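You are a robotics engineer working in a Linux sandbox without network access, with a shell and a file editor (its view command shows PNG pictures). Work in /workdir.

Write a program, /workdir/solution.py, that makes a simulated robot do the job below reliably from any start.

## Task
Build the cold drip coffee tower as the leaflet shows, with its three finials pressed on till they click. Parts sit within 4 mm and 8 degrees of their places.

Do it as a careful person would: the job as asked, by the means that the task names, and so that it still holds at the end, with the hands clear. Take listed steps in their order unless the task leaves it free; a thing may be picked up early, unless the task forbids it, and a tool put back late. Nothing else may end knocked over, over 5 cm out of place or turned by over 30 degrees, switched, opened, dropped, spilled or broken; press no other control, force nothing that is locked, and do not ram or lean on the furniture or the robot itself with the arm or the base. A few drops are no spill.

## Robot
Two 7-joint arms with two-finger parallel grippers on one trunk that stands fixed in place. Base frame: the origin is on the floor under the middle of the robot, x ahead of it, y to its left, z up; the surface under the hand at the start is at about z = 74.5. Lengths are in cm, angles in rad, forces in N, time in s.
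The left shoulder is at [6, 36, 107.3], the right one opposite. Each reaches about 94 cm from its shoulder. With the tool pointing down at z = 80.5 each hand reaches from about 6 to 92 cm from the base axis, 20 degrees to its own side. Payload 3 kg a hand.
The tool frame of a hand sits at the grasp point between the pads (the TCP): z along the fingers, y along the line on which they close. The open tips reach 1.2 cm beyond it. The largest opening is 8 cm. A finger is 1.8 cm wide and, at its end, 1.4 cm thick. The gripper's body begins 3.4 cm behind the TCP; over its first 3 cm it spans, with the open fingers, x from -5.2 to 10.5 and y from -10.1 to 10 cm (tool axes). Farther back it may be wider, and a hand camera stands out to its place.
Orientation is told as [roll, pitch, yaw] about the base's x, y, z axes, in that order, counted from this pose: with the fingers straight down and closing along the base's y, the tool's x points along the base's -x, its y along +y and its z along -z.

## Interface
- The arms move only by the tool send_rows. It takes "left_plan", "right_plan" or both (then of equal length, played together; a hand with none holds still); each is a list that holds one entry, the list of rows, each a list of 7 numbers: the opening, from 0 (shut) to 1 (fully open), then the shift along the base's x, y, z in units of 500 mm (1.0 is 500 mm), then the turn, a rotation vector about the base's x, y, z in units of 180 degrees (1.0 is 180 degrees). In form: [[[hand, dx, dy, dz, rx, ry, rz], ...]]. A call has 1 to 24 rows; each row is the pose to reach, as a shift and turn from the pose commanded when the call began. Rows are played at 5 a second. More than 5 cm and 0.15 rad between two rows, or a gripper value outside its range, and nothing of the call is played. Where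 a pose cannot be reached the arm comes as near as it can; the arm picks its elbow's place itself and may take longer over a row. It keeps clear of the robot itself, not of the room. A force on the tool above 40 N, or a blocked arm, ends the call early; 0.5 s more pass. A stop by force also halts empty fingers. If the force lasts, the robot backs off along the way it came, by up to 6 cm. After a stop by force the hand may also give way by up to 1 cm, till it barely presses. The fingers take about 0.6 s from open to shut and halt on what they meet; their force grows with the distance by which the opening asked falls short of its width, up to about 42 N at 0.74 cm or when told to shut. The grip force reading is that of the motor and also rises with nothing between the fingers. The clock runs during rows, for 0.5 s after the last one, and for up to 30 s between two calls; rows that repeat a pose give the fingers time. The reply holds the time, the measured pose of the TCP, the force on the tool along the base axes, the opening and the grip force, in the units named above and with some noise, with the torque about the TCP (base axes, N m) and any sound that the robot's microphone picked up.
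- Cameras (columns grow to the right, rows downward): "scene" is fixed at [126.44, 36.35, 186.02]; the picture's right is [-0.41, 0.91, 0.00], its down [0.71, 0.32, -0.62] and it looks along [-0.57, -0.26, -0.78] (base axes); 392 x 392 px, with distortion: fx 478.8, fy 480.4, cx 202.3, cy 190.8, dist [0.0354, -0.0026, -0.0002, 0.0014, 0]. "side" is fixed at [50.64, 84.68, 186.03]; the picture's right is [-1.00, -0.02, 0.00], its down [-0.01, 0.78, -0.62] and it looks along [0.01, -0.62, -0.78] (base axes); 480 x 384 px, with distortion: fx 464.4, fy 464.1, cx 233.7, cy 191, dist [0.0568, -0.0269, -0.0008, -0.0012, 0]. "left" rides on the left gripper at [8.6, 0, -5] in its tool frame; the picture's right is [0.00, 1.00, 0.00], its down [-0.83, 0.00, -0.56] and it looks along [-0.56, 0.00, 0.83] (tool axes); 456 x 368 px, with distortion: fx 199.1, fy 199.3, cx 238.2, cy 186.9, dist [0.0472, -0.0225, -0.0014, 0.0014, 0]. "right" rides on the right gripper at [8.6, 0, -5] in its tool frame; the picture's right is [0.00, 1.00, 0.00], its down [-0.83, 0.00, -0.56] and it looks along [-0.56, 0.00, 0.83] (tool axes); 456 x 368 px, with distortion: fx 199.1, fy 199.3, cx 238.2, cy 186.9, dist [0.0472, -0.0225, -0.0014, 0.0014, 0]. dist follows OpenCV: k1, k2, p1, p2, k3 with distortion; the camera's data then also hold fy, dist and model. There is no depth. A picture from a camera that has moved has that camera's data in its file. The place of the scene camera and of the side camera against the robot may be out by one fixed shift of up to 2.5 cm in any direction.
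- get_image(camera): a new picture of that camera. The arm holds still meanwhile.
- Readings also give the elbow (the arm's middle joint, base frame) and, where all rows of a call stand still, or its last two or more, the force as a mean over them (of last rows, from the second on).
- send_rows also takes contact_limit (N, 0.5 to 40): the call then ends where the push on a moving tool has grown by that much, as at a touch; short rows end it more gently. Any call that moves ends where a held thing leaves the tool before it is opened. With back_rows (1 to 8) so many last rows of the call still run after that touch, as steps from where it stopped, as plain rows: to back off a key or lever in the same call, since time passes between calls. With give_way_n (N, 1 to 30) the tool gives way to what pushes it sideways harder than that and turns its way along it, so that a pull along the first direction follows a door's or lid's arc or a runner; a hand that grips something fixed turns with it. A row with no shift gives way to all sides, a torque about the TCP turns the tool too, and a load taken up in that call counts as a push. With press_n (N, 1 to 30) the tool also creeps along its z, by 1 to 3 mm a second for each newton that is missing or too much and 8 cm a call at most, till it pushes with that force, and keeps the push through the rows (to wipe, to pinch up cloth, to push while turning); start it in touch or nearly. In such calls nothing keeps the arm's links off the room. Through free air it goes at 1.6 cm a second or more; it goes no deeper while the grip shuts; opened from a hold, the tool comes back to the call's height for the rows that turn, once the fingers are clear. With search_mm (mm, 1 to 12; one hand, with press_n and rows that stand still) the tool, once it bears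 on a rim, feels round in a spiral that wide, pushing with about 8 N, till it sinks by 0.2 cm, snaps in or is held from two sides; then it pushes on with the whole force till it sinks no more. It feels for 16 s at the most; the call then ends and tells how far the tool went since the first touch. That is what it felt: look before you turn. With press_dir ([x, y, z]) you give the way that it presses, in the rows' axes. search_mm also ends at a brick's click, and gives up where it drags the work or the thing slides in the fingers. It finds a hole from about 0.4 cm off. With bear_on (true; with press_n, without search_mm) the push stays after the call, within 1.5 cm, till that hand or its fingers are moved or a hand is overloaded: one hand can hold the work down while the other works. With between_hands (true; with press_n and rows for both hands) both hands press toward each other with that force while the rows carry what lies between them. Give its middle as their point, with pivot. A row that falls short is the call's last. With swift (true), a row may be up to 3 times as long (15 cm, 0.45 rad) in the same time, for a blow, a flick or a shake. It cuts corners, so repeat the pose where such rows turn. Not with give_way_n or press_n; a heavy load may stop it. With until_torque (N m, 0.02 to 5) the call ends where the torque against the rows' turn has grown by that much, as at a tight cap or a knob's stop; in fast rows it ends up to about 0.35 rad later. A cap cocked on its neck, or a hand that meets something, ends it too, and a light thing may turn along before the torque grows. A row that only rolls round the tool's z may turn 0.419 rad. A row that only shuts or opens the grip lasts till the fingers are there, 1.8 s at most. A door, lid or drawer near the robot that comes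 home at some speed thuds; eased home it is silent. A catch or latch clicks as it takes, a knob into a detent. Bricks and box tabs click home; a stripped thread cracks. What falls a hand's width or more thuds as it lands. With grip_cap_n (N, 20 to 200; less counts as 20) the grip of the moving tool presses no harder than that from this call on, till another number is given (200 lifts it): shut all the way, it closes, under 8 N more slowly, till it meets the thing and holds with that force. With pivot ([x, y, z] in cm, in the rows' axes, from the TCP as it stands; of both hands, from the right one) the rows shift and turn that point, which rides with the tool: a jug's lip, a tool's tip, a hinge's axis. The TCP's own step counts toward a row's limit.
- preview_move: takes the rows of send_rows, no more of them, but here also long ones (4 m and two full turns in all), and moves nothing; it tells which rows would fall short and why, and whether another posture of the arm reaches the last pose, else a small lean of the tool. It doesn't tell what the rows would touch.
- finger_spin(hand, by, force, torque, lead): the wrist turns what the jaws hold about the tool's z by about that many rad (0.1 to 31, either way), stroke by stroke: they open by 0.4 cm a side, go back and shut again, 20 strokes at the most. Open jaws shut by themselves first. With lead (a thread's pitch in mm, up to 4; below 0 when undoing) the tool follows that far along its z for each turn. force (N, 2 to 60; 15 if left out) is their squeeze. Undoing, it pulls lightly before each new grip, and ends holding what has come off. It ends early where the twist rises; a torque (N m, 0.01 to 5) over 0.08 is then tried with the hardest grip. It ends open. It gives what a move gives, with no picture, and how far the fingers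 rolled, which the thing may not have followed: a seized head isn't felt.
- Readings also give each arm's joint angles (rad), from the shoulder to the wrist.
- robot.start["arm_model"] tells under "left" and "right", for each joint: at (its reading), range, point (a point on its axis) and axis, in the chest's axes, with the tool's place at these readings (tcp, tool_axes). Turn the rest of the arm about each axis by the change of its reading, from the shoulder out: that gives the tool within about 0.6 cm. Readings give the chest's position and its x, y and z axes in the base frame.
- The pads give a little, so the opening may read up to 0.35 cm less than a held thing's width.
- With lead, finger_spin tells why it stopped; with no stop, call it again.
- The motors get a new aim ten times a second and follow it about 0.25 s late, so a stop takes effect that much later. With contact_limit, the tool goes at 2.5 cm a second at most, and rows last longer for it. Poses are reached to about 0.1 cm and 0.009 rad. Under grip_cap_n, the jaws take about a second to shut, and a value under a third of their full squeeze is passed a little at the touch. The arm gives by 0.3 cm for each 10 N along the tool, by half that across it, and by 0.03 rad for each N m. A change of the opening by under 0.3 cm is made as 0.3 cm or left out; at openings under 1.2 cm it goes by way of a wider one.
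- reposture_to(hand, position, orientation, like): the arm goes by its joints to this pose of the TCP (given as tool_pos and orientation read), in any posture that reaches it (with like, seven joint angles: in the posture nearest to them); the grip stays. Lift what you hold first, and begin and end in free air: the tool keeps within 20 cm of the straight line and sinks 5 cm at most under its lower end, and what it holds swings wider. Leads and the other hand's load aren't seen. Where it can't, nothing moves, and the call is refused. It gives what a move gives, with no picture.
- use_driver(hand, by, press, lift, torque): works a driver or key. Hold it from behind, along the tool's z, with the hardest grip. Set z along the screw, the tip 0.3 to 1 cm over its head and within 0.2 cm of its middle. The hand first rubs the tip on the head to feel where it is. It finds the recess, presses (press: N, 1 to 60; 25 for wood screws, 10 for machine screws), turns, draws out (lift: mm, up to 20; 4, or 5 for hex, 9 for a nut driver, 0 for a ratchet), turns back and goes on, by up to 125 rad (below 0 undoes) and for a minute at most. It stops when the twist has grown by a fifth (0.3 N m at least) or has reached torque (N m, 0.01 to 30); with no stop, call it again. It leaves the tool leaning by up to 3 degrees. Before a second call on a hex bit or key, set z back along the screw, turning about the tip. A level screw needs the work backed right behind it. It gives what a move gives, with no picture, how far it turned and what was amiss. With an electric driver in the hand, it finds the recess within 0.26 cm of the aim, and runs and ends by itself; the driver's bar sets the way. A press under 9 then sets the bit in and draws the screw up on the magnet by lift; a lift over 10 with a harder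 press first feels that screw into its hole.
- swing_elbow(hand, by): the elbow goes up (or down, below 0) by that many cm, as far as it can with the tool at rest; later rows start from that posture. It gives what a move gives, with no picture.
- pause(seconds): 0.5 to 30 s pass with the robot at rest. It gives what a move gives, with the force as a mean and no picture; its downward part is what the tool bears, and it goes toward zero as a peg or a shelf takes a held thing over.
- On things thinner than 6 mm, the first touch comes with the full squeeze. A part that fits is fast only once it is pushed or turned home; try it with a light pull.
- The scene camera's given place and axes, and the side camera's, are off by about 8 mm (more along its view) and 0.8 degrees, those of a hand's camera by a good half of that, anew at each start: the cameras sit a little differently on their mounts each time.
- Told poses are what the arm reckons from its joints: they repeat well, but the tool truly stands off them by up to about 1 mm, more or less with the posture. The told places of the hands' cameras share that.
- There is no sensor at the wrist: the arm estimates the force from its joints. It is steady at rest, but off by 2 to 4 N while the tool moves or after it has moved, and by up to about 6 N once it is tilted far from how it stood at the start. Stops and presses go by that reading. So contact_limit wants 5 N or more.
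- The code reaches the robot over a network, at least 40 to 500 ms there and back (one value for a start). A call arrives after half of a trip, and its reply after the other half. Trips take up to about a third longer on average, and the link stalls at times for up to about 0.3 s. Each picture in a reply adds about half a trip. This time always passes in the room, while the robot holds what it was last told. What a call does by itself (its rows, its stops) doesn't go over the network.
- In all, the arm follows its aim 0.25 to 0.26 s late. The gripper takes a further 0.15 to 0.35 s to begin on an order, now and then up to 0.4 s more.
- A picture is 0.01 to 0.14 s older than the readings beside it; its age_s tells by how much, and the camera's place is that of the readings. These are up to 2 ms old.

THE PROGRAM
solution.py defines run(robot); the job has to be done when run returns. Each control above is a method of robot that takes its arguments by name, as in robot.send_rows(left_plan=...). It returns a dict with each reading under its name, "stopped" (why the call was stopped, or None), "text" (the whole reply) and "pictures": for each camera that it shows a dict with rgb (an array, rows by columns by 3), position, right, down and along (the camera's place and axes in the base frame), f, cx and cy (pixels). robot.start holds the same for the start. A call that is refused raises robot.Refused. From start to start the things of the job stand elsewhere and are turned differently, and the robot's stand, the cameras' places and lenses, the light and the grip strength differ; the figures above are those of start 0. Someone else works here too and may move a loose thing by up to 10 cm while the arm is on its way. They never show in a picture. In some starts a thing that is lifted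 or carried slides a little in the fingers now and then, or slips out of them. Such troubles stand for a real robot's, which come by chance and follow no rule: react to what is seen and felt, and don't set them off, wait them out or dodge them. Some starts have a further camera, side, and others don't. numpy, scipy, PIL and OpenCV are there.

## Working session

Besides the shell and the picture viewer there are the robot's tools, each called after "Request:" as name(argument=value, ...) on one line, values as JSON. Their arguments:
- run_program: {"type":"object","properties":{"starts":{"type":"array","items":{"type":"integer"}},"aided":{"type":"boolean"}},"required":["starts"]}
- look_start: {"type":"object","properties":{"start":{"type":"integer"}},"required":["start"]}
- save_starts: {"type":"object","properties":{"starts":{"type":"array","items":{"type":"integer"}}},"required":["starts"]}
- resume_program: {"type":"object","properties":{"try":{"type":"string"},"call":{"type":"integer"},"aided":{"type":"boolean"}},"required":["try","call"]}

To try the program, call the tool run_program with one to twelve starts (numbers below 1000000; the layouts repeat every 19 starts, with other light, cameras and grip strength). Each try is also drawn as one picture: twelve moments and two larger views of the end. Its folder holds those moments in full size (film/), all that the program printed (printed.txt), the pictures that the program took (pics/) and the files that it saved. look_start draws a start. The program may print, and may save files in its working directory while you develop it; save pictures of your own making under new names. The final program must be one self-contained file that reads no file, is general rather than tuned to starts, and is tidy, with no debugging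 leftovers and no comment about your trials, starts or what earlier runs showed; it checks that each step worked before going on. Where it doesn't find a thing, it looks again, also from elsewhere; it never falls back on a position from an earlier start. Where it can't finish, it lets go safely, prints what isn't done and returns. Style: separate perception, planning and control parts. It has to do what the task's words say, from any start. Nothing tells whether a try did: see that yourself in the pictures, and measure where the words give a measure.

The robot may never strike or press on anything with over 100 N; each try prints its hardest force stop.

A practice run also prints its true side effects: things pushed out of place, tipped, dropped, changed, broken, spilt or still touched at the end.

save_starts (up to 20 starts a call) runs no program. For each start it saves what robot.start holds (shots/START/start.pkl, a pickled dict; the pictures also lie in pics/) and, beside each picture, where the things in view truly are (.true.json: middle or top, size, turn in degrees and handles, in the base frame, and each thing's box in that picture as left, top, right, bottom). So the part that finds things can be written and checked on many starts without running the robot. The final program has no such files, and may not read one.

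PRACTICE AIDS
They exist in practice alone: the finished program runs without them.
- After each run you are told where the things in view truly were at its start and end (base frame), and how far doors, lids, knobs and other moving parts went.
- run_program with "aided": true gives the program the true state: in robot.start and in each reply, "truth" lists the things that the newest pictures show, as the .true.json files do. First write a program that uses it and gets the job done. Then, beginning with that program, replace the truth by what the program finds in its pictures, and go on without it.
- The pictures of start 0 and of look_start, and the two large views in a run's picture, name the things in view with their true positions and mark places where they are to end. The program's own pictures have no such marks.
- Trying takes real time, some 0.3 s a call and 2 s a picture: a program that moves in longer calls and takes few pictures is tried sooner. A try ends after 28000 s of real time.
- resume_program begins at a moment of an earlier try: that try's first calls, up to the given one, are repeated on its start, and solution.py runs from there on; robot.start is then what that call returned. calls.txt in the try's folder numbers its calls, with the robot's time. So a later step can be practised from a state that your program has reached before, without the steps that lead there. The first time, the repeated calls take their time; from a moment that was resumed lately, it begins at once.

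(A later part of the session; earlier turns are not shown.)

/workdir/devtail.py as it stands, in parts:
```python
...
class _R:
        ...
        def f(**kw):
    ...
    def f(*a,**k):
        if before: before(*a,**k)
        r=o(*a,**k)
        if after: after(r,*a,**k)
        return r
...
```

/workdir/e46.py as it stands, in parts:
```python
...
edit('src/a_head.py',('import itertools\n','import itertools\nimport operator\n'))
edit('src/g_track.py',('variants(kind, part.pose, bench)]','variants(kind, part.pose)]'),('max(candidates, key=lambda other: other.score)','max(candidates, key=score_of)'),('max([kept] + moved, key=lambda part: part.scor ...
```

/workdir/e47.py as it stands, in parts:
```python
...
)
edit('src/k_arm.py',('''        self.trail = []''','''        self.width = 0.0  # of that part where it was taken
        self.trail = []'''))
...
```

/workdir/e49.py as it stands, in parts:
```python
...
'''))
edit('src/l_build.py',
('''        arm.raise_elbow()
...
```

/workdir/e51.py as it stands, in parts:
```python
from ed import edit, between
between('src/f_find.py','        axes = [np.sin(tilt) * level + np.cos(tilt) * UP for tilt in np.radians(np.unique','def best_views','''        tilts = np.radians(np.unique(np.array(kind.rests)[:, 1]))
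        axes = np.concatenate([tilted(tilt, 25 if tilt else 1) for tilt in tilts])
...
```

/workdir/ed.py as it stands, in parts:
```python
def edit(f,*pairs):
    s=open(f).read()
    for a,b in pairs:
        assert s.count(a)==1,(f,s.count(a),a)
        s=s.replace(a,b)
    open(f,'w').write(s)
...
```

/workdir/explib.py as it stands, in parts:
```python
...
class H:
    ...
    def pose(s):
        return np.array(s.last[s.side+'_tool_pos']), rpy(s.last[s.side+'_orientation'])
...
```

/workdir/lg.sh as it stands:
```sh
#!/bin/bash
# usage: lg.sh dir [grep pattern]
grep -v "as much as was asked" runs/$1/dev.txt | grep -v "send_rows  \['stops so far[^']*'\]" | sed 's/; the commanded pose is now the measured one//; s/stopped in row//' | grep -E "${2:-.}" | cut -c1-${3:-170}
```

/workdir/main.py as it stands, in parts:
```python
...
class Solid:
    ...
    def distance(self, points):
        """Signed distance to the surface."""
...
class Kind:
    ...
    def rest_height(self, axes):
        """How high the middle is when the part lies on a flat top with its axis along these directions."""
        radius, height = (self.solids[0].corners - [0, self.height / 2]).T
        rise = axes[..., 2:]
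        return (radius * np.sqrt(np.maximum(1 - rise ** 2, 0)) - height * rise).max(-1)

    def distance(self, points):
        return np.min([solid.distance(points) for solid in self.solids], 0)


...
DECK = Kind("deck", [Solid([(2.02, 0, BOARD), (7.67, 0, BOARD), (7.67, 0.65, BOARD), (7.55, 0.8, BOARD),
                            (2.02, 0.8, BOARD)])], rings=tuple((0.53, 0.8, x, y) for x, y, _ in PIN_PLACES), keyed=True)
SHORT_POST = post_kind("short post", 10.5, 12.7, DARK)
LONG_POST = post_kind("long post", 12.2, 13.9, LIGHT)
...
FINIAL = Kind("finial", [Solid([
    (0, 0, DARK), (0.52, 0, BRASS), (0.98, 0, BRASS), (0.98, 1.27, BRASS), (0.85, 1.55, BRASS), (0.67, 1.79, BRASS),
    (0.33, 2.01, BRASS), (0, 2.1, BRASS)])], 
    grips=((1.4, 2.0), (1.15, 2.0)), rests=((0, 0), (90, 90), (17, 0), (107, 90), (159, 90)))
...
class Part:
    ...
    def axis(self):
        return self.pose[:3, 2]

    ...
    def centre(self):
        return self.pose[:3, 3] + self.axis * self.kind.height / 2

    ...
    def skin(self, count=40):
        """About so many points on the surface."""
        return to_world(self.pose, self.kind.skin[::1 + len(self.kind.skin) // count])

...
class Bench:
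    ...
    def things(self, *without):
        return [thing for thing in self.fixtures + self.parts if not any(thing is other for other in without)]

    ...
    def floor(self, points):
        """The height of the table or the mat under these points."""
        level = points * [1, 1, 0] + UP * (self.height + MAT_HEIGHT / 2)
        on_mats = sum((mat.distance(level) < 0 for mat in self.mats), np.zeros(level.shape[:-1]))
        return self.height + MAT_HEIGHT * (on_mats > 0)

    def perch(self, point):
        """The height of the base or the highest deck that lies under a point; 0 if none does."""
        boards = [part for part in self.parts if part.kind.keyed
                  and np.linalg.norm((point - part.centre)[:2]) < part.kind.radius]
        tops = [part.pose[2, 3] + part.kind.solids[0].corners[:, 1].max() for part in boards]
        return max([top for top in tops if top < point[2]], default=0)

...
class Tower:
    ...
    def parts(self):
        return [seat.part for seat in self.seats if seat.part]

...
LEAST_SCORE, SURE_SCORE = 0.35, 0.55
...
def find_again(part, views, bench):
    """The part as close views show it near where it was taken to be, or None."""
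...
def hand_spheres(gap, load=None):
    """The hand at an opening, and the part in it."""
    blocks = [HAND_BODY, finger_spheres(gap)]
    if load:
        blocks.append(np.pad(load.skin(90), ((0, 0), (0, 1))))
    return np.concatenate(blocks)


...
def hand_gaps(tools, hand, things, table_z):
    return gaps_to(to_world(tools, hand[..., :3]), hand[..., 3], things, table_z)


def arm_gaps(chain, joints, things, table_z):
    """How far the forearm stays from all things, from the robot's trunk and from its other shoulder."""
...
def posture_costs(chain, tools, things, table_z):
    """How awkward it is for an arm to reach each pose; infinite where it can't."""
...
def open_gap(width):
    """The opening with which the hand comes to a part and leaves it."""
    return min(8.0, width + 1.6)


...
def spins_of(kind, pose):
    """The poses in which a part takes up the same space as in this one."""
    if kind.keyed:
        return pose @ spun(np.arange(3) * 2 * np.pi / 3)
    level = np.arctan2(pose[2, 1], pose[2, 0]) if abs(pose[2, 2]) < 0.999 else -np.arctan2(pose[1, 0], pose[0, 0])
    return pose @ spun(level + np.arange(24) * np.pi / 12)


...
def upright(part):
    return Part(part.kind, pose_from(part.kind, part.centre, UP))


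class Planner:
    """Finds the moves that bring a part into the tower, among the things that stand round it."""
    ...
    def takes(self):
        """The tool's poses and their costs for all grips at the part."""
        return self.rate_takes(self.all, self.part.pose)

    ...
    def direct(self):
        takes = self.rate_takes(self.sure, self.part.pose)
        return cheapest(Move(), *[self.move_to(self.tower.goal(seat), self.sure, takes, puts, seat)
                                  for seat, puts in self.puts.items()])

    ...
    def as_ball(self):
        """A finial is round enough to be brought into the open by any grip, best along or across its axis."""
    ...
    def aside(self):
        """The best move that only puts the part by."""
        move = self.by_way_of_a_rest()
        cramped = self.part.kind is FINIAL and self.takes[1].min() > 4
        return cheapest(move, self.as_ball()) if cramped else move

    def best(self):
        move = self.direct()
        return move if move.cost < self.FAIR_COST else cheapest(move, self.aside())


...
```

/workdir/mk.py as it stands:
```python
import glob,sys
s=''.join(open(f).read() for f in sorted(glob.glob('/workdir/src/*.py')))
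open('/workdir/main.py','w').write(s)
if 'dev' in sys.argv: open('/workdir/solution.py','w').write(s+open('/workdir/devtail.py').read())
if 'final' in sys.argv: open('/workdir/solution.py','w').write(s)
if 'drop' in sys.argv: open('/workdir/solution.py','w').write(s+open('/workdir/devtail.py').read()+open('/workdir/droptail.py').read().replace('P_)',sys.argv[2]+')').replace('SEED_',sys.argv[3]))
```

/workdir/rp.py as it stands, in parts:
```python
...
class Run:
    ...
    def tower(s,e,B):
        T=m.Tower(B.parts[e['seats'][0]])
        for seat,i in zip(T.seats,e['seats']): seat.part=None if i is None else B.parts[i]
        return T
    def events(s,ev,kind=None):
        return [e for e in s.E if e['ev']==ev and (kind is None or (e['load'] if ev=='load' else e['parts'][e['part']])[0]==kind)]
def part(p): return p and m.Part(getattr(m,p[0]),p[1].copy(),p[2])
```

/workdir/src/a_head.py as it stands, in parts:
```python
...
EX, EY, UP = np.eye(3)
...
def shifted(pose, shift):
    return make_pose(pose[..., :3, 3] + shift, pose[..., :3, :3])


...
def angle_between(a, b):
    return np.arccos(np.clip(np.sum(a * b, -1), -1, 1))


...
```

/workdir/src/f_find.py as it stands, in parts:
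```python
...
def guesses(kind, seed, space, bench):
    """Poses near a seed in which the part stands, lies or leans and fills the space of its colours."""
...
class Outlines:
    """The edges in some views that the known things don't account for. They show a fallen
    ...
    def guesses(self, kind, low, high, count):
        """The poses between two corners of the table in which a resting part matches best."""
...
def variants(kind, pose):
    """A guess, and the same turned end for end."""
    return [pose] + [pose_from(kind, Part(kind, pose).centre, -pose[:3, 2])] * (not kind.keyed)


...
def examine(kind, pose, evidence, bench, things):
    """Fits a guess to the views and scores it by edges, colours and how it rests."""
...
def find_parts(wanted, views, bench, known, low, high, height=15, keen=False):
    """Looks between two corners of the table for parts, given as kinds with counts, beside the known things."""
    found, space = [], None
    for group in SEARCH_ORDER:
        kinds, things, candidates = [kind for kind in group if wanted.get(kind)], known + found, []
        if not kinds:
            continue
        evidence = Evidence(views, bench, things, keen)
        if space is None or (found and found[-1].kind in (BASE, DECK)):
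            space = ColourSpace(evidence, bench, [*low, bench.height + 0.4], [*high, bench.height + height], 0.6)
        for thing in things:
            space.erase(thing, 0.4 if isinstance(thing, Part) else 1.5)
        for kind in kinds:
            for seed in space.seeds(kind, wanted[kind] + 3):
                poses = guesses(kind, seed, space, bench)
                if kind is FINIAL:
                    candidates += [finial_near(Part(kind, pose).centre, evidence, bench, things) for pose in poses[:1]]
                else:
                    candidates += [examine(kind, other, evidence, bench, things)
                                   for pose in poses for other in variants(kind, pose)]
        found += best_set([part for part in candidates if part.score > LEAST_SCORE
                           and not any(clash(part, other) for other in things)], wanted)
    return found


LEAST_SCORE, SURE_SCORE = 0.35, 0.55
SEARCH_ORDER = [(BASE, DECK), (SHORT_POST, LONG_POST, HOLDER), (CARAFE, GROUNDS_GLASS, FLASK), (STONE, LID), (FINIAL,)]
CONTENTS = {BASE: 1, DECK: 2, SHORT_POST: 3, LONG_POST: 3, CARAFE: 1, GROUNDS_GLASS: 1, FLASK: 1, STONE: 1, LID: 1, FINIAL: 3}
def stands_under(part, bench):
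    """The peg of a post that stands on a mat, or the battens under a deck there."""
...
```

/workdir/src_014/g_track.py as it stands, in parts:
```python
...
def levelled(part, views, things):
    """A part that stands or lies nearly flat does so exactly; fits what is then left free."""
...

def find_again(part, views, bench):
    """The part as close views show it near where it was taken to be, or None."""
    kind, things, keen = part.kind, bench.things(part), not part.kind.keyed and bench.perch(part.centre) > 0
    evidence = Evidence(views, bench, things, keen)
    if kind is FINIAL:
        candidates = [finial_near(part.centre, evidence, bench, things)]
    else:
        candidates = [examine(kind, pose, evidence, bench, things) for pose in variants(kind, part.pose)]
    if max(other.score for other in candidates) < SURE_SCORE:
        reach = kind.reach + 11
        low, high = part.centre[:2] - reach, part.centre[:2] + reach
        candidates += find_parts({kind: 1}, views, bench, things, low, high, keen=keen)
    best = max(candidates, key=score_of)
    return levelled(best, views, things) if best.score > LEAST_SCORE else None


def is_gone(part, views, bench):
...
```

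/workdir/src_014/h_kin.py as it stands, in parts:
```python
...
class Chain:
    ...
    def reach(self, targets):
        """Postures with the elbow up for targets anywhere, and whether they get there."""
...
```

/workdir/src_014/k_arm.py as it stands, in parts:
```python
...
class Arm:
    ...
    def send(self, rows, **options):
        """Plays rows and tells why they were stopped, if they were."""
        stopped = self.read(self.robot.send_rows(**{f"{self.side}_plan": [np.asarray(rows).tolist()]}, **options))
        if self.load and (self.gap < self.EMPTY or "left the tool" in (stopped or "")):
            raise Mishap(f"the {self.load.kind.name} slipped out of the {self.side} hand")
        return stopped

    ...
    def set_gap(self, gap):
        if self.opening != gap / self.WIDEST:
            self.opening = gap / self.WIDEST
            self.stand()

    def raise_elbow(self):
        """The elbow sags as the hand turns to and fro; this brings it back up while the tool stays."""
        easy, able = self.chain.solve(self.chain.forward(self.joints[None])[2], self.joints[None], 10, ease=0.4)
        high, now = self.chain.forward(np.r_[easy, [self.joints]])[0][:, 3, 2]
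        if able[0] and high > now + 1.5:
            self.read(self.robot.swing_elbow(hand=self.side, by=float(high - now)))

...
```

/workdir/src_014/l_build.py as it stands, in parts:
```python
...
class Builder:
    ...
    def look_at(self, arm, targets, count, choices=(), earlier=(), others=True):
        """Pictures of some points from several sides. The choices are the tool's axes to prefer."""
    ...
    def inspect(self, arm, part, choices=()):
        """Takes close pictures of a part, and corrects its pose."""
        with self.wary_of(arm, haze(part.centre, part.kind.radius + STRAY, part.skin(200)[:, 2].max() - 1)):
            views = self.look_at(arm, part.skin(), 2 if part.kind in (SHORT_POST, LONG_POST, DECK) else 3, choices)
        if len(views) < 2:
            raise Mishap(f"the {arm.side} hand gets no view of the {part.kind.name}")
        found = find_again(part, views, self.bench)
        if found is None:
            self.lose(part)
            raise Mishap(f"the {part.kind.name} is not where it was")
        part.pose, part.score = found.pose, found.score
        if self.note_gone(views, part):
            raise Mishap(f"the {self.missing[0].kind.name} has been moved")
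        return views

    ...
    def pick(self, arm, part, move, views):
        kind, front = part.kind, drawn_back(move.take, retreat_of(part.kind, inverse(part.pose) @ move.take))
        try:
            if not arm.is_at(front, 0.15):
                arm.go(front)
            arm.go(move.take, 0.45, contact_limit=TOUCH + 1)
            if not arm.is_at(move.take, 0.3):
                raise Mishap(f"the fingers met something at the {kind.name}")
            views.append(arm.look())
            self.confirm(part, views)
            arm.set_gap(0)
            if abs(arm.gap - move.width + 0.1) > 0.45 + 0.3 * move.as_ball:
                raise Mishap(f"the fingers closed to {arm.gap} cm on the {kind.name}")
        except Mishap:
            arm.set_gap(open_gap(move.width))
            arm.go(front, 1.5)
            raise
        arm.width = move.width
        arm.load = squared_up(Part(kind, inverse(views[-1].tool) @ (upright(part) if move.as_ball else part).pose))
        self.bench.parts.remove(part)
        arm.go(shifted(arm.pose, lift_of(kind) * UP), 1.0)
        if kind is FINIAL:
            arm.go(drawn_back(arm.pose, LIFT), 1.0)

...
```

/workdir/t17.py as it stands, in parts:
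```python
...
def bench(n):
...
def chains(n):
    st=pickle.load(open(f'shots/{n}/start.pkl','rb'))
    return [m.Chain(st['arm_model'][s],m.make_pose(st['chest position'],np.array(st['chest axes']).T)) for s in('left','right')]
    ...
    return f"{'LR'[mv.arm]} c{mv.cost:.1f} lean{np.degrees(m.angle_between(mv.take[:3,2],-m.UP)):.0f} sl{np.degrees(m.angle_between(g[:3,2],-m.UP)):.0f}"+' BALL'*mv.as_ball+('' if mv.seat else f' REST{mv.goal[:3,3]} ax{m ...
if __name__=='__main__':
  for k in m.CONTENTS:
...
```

```bash
cd /workdir && cat > e52.py <<'E'
from ed import edit, between
edit('src/f_find.py',('''                                   for pose in poses for other in variants(kind, pose)]
''','''                                   for pose in poses for other in variants(kind, pose)]
            unsure = not any(part.kind is kind and part.score > SURE_SCORE for part in candidates)
            if bench.parts and unsure and not kind.keyed and kind is not FINIAL:
                poses = Outlines(views, bench, things).guesses(kind, low, high, 6)
                candidates += [examine(kind, pose, evidence, bench, things) for pose in poses]
'''))
edit('src/l_build.py',('''            views = self.look_at(arm, part.skin(), 2 if part.kind in (SHORT_POST, LONG_POST, DECK) else 3, choices)''',
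'''            plain = part.kind in (SHORT_POST, LONG_POST, DECK) and part.axis[2] > 0.99
            views = self.look_at(arm, part.skin(), 2 if plain else 3, choices)'''))
E
python e52.py; python mk.py; cat t17.py | head -20; cat > t48.py <<'E'
from rp import *
from t17 import chains
def setup(d,kind,idx=-1):
    R=Run(d); e=R.events('inspect',kind)[idx]; B=R.bench(e); T=R.tower(e,B); p=B.parts[e['part']]
    B.stands=[s for q in R.bench(R.E[0]).parts for s in m.stands_under(q,B)]
    p.pose=m.find_again(p,R.views(e),B).pose
    return R,B,T,p,chains(int(d.split('start')[1]))
def why(P,grips,pose):
    kind=P.part.kind; tools=m.spins_of(kind,pose)@grips.poses[:,None]; flat=tools.reshape(-1,4,4)
    hands=np.repeat([m.hand_spheres(m.open_gap(w)) for w in grips.widths],tools.shape[1],0)
    lean=m.angle_between(flat[:,:3,2],-m.UP); ok=lean<1.65; print('lean',ok.sum())
    g=m.hand_gaps(flat[ok],hands[ok],P.things,P.bench.height); gm=g.min(1); print('table',(g[:,0]>-.3).sum(),'all',(gm>-.3).sum())
    for k in np.argsort(-gm)[:6]:
        j=g[k].argmin(); t=flat[ok][k]; print('%.2f'%gm[k],'table' if j==0 else getattr(getattr(P.things[j-1],'kind',0),'name','prism'),t[:3,2],t[:3,1],[m.posture_costs(c,t[None],P.things,P.bench.height)[0].round(1) for c in P.chains])
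if __name__=='__main__':
  for d,k in (('014_start3','FINIAL'),('014_start4','LONG_POST')):
    R,B,T,p,C=setup(d,k); print(p.centre,p.axis,T.foot.part.centre,T.distance(p.centre),[f.pose[:3,3] for f in B.fixtures][:1])
    P=m.Planner(p,[s for s in T.seats if s.kind is p.kind and not s.part],T,B,C,[0,0],[]); why(P,P.all,p.pose)
    if k=='FINIAL': why(P,P.sure,m.upright(p).pose); print(P.as_ball().cost)
E
OMP_NUM_THREADS=1 python t48.py
```

```text
from dev import *
import time,sys
def bench(n):
    f=f'cache/b{n}.pkl'
    if not os.path.exists(f):
        S=survey(n);B=m.survey_bench(S['left']+S['right'],74.5)
        names={k:getattr(m,k) for k in dir(m) if isinstance(getattr(m,k),m.Kind)}
        for p in B.parts+B.fixtures:
            if isinstance(p,m.Part): p.kind=[k for k in names if names[k] is p.kind][0]
        pickle.dump(B,open(f,'wb'))
    B=pickle.load(open(f,'rb'))
    for p in B.parts+B.fixtures:
        if isinstance(p,m.Part): p.kind=getattr(m,p.kind)
    return B
def chains(n):
    st=pickle.load(open(f'shots/{n}/start.pkl','rb'))
    return [m.Chain(st['arm_model'][s],m.make_pose(st['chest position'],np.array(st['chest axes']).T)) for s in('left','right')]
def desc(mv,p):
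    if not np.isfinite(mv.cost): return 'NONE'
    g=m.inverse(p.pose)@mv.take
[52.38 -4.82 77.59] [ 0.44 -0.26 -0.86] [58.94 -1.32 76.27] 7.4306449684543505 [array([83.12,  6.38, 74.44])]
lean 1824
table 898 all 0
-0.65 base [ 0.64  0.2  -0.74] [-0.74  0.44 -0.51] [np.float64(inf), np.float64(inf)]
-0.70 base [ 0.67  0.42 -0.61] [ 0.74 -0.44  0.51] [np.float64(0.4), np.float64(inf)]
-0.81 table [ 0.48  0.69 -0.54] [ 0.84 -0.2   0.5 ] [np.float64(0.4), np.float64(3.1)]
-0.84 table [ 0.65 -0.31 -0.7 ] [ 0.3   0.94 -0.13] [np.float64(inf), np.float64(inf)]
-0.85 base [ 0.67  0.42 -0.61] [ 0.74 -0.44  0.51] [np.float64(0.4), np.float64(inf)]
-0.85 base [ 0.64  0.2  -0.74] [-0.74  0.44 -0.51] [np.float64(inf), np.float64(inf)]
lean 2448
table 1464 all 3
-0.27 table [ 0.61  0.35 -0.71] [-0.5   0.87  0.  ] [np.float64(inf), np.float64(inf)]
-0.27 table [ 0.71  0.   -0.71] [0. 1. 0.] [np.float64(inf), np.float64(inf)]
-0.27 table [ 0.68  0.18 -0.71] [-0.26  0.97  0.  ] [np.float64(inf), np.float64(inf)]
-0.37 deck [ 0.75  0.43 -0.5 ] [ 0.5  -0.87  0.  ] [np.float64(0.5), np.float64(inf)]
-0.40 base [ 0.36  0.1  -0.93] [-0.26  0.97  0.  ] [np.float64(1.1), np.float64(2.5)]
-0.40 base [ 0.32  0.19 -0.93] [-0.5   0.87  0.  ] [np.float64(2.2), np.float64(2.9)]
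inf
[76.37 -1.48 75.56] [ 0.99  0.11 -0.  ] [57.95  5.66 76.2 ] 19.752108954701452 [array([86.51, 10.27, 74.5 ])]
lean 3545
table 134 all 92
0.46 table [-0. -0. -1.] [-0.11  0.99 -0.  ] [np.float64(inf), np.float64(inf)]
0.46 table [-0. -0. -1.] [-0.11  0.99 -0.  ] [np.float64(inf), np.float64(inf)]
0.46 table [-0. -0. -1.] [ 0.11 -0.99  0.  ] [np.float64(inf), np.float64(inf)]
0.46 table [-0. -0. -1.] [ 0.11 -0.99  0.  ] [np.float64(inf), np.float64(inf)]
0.46 table [-0. -0. -1.] [-0.11  0.99 -0.  ] [np.float64(inf), np.float64(inf)]
0.46 table [-0. -0. -1.] [-0.11  0.99 -0.  ] [np.float64(inf), np.float64(inf)]
```

```bash
cd /workdir && cat src/h_kin.py | sed -n 1,75p; cat > t49.py <<'E'
from t48 import *
R,B,T,p,C=setup('014_start4','LONG_POST')
P=m.Planner(p,[s for s in T.seats if s.kind is p.kind and not s.part],T,B,C,[0,0],[])
grips=P.all; tools=m.spins_of(p.kind,p.pose)@grips.poses[:,None]; flat=tools.reshape(-1,4,4)
hands=np.repeat([m.hand_spheres(m.open_gap(w)) for w in grips.widths],tools.shape[1],0)
ok=m.angle_between(flat[:,:3,2],-m.UP)<1.65; flat,hands=flat[ok],hands[ok]
g=m.hand_gaps(flat,hands,P.things,B.height).min(1); flat=flat[g>-.3]; g=g[g>-.3]
for c in C:
    q,able=c.reach(flat); ag=m.arm_gaps(c,q,P.things,B.height); print(able.sum(),(ag>0).sum(),(able&(ag>0)).sum())
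    for k in np.flatnonzero(able)[:8]: print(flat[k,:3,3],flat[k,:3,2],flat[k,:3,0],g[k].round(2),ag[k].round(1))
print(np.isfinite(P.takes[1]).sum(),P.aside().cost, P.direct().cost)
E
OMP_NUM_THREADS=1 python t49.py; ./lg.sh 014_start9 NOWAY 200 | head -4;./lg.sh 014_start12 "NOWAY|MISHAP" 200 | tail -n 8; ./lg.sh 014_start5 "NOWAY|MISHAP" 200 | tail -n 8
```

```text
# ======================================================================================
# Planning
# ======================================================================================

# ---- Kinematics ----------------------------------------------------------------------

EASY_POSTURE = np.array([0.2, 0.0, 0.0, 2.1, 0.0, 1.15, -0.8])


class Chain:
    """The joints of one arm. All methods work on many postures at once."""

    def __init__(self, model, chest):
        self.zero = np.array(model["at"], float)
        self.limits = np.array(model["range"], float).T + [[0.06], [-0.06]]
        self.limits[0, 3] = 0.62  # the controller treats a straighter elbow as stretched
        self.points = to_world(chest, np.array(model["point"], float))
        self.axes = unit(model["axis"]) @ chest[:3, :3].T
        self.tool = chest @ make_pose(model["tcp"], Rotation.from_matrix(np.transpose(model["tool_axes"])).as_matrix())
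        self.crosses = np.cross(np.eye(3), self.axes[:, None])
        self.shoulder = self.points[1]
        self.mirror = np.sign((self.points[3] - self.points[4]) @ self.axes[4])  # the arms are mirror images

    def forward(self, joints):
        """The points and axes of the joints, and the tool's pose."""
        angles = (joints - self.zero)[..., None, None]
        turns = np.eye(3) + np.sin(angles) * self.crosses + (1 - np.cos(angles)) * (self.crosses @ self.crosses)
        links = make_pose(self.points - (turns @ self.points[..., None])[..., 0], turns)
        for k in range(1, 7):
            links[:, k] = links[:, k - 1] @ links[:, k]
        points = (links[..., :3, :3] @ self.points[..., None])[..., 0] + links[..., :3, 3]
        return points, (links[..., :3, :3] @ self.axes[..., None])[..., 0], links[:, 6] @ self.tool

    def solve(self, targets, joints, steps, ease=0.0):
        """Postures that reach the targets from the given ones, and whether they do."""
        for step in range(steps + 1):
            points, axes, tools = self.forward(joints)
            error = np.c_[(targets[:, :3, 3] - tools[:, :3, 3]) / 30,
                          rotvec(targets[:, :3, :3] @ tools[:, :3, :3].transpose(0, 2, 1))]
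            if step == steps:
                return joints, np.linalg.norm(error, axis=1) < 0.012
            columns = np.concatenate([np.cross(axes, tools[:, None, :3, 3] - points) / 30, axes], 2)
            drift = (ease if step < steps - 3 else 0) * (EASY_POSTURE - joints) * [0.15, 0, 1, 0, 0.1, 0, 0]
            error = error - (columns * drift[..., None]).sum(1)
            change = drift + (columns @ np.linalg.solve(columns.transpose(0, 2, 1) @ columns + 2e-3 * np.eye(6), error[..., None]))[..., 0]
            joints = np.clip(joints + change / np.maximum(1, np.abs(change).max(1, keepdims=True) / 0.5), *self.limits)

    def reach(self, targets):
        """Postures with the elbow up for targets anywhere, and whether they get there."""
        joints = np.tile(EASY_POSTURE, (len(targets), 1))
        _, axes, tools = self.forward(joints[:1])
        bearings = [np.arctan2(*(poses[:, 1::-1, 3] - self.shoulder[1::-1]).T) for poses in (targets, tools)]
        joints[:, 0] += (bearings[0] - bearings[1]) * axes[0, 0, 2]
        _, axes, tools = self.forward(joints)
        joints[:, 6] += twist_between(tools, targets) * np.sign(axes[0, 6] @ tools[0, :3, 2])
        return self.solve(targets, np.clip(joints, *self.limits), 14, ease=0.4)

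    def follow(self, paths, joints):
        """The postures along paths of equal length, and whether each path can be followed."""
        track, able = [np.tile(joints, (len(paths), 1))], np.ones(len(paths), bool)
        for poses in paths.transpose(1, 0, 2, 3):
            joints, reached = self.solve(poses, track[-1], 3)
            able &= reached
            track.append(joints)
        return np.stack(track[1:], 1), able

    def strain(self, joints):
        """How near the postures come to a joint's limit, a stretched arm or a straight wrist."""
        margin = np.minimum(joints - self.limits[0], self.limits[1] - joints)
        excess = np.concatenate([1 - margin / 0.35, (1.2 - joints[..., 3:4]) / 0.5, 1 - joints[..., 5:6] / 0.5,
                                 np.abs(joints[..., 4:5]) - 1.2], -1)
        return (np.maximum(excess, 0) ** 2).sum(-1)


def twist_between(start, end):
46 0 0
[80.88 -1.   76.  ] [ 0.26  0.03 -0.97] [-0.96 -0.1  -0.26] 0.05 -6.3
[80.81 -1.   76.24] [ 0.26  0.03 -0.97] [-0.96 -0.1  -0.26] 0.29 -6.3
[80.88 -1.   76.  ] [ 0.26  0.03 -0.97] [0.96 0.1  0.26] 0.05 -6.3
[80.81 -1.   76.24] [ 0.26  0.03 -0.97] [0.96 0.1  0.26] 0.29 -6.3
[80.77 -1.01 75.95] [ 0.5   0.05 -0.87] [0.86 0.09 0.5 ] -0.06 -7.6
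[80.64 -1.02 76.17] [ 0.5   0.05 -0.87] [0.86 0.09 0.5 ] 0.15 -7.6
[79.88 -1.11 76.  ] [ 0.26  0.03 -0.97] [-0.96 -0.1  -0.26] 0.05 -6.2
[79.82 -1.11 76.24] [ 0.26  0.03 -0.97] [-0.96 -0.1  -0.26] 0.29 -6.2
46 0 0
[80.88 -1.   76.  ] [ 0.26  0.03 -0.97] [-0.96 -0.1  -0.26] 0.05 -5.2
[80.81 -1.   76.24] [ 0.26  0.03 -0.97] [-0.96 -0.1  -0.26] 0.29 -5.2
[80.88 -1.   76.  ] [ 0.26  0.03 -0.97] [0.96 0.1  0.26] 0.05 -5.2
[80.81 -1.   76.24] [ 0.26  0.03 -0.97] [0.96 0.1  0.26] 0.29 -5.2
[80.77 -1.01 75.95] [ 0.5   0.05 -0.87] [0.86 0.09 0.5 ] -0.06 -5.9
[80.64 -1.02 76.17] [ 0.5   0.05 -0.87] [0.86 0.09 0.5 ] 0.15 -5.8
[79.88 -1.11 76.  ] [ 0.26  0.03 -0.97] [-0.96 -0.1  -0.26] 0.05 -5.1
[79.82 -1.11 76.24] [ 0.26  0.03 -0.97] [-0.96 -0.1  -0.26] 0.29 -5.1
0 inf inf
281s c156 p46 NOWAY left [54.8  22.23 89.45] [24.92  8.37 92.73] [ 0.  0. -1.] [-0.27  0.2   0.53  2.36 -0.18  0.62 -1.16]
570s c318 p92 NOWAY right [37.81 15.35 88.31] [25.23 21.7  85.74] [ 0.35 -0.01 -0.94] [ 1.03  0.42 -0.01  2.01  0.01  0.71 -3.07]
582s c327 p95 NOWAY right [33.34 19.8  86.88] [25.24 21.71 85.77] [ 0.35 -0.02 -0.94] [ 1.05  0.49  0.07  1.94 -0.05  0.71 -3.26]
814s c622 p175 NOWAY left [ 31.56 -17.33 100.47] [ 42.3  -19.57  79.59] [-0.1   0.36 -0.93] [ 0.48  0.24  0.68  2.   -0.19  0.96 -1.11]
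814s c622 p175 MISHAP the left arm finds no way to the finial
875s c669 p187 NOWAY right [ 42.39 -10.53 107.43] [ 41.92 -26.09  82.46] [-0. -0. -1.] [ 0.01 -0.38  0.56  2.4   0.23  1.07 -2.19]
885s c673 p188 NOWAY right [ 36.41 -26.14  81.13] [ 44.91 -26.11  82.08] [-0. -0. -1.] [-1.17 -0.5   1.81  2.84  1.27  0.52  1.01]
919s c692 p193 NOWAY left [ 48.86 -17.9  101.32] [ 41.99 -19.58  79.51] [ 0.    0.37 -0.93] [ 0.52  0.53  0.47  1.55 -0.26  1.13  1.05]
919s c692 p193 MISHAP the left arm finds no way to the finial
932s c700 p195 NOWAY right [ 36.49 -26.07  81.03] [ 44.98 -26.07  82.  ] [ 0. -0. -1.] [-1.4  -0.22  1.95  2.89  0.88  0.26  1.27]
1000s c754 p210 MISHAP the finial does not go in
276s c185 p52 MISHAP the short post slipped out of the left hand
332s c226 p63 NOWAY right [41.44 14.31 85.61] [42.73 17.75 88.46] [ 0.  0. -1.] [ 1.3   1.03  0.01  1.41 -1.22  1.87 -0.65]
449s c313 p88 MISHAP the deck slipped out of the left hand
754s c542 p155 MISHAP the long post slipped out of the right hand
981s c704 p196 NOWAY right [ 42.89 -43.16  80.77] [ 38.64  13.28 100.57] [ 0.92 -0.3  -0.26] [ 0.25  0.21 -0.44  2.63  0.46  0.58 -2.92]
1038s c741 p205 NOWAY left [ 44.24 -12.98  82.97] [42.56 -7.77 80.91] [-0. -0. -1.] [ 0.36  0.67  0.57  1.91 -0.53  0.72 -0.07]
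1038s c741 p205 MISHAP the left arm finds no way to the finial
1066s c763 p210 MISHAP the finial slipped out of the left hand
```

```bash
cd /workdir && cat > e53.py <<'E'
from ed import edit, between
edit('src/g_track.py',('''def find_again(part, views, bench):''','''def surfaced(part, bench):
    """A part that seems to reach a little into what it rests on is lifted onto it."""
    support = max(bench.floor(part.centre), bench.perch(part.centre))
    depth = support + part.kind.rest_height(part.axis) - part.centre[2]
    return replace(part, pose=shifted(part.pose, depth * UP)) if 0.15 < depth < 0.6 else part


def find_again(part, views, bench):'''),
('''    best = max(candidates, key=score_of)
    return levelled(best, views, things) if best.score > LEAST_SCORE else None''','''    best = max(candidates, key=score_of)
    if best.score < LEAST_SCORE:
        return None
    return surfaced(levelled(best, views, things), bench) if kind is FINIAL else levelled(best, views, things)'''))
edit('src/k_arm.py',('''    def raise_elbow(self):''','''    def shut_on(self, width):
        """Closes the jaws in steps, so that they meet a part of this width gently."""
        self.opening = 0.0
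        gaps = [gap for gap in width + np.arange(1.2, -0.5, -0.4) if gap > 1.3]
        self.send([[gap / self.WIDEST, 0, 0, 0, 0, 0, 0] for gap in gaps + [0]])

    def raise_elbow(self):'''))
edit('src/l_build.py',('''            arm.set_gap(0)
            if abs(arm.gap - move.width''','''            arm.shut_on(move.width)
            if abs(arm.gap - move.width'''))
E
python e53.py; python mk.py dev; OMP_NUM_THREADS=1 python t48.py | sed -n '1p;18p'
```

```text
[52.38 -4.82 77.59] [ 0.44 -0.26 -0.86] [58.94 -1.32 76.27] 7.4306449684543505 [array([83.12,  6.38, 74.44])]
inf
```

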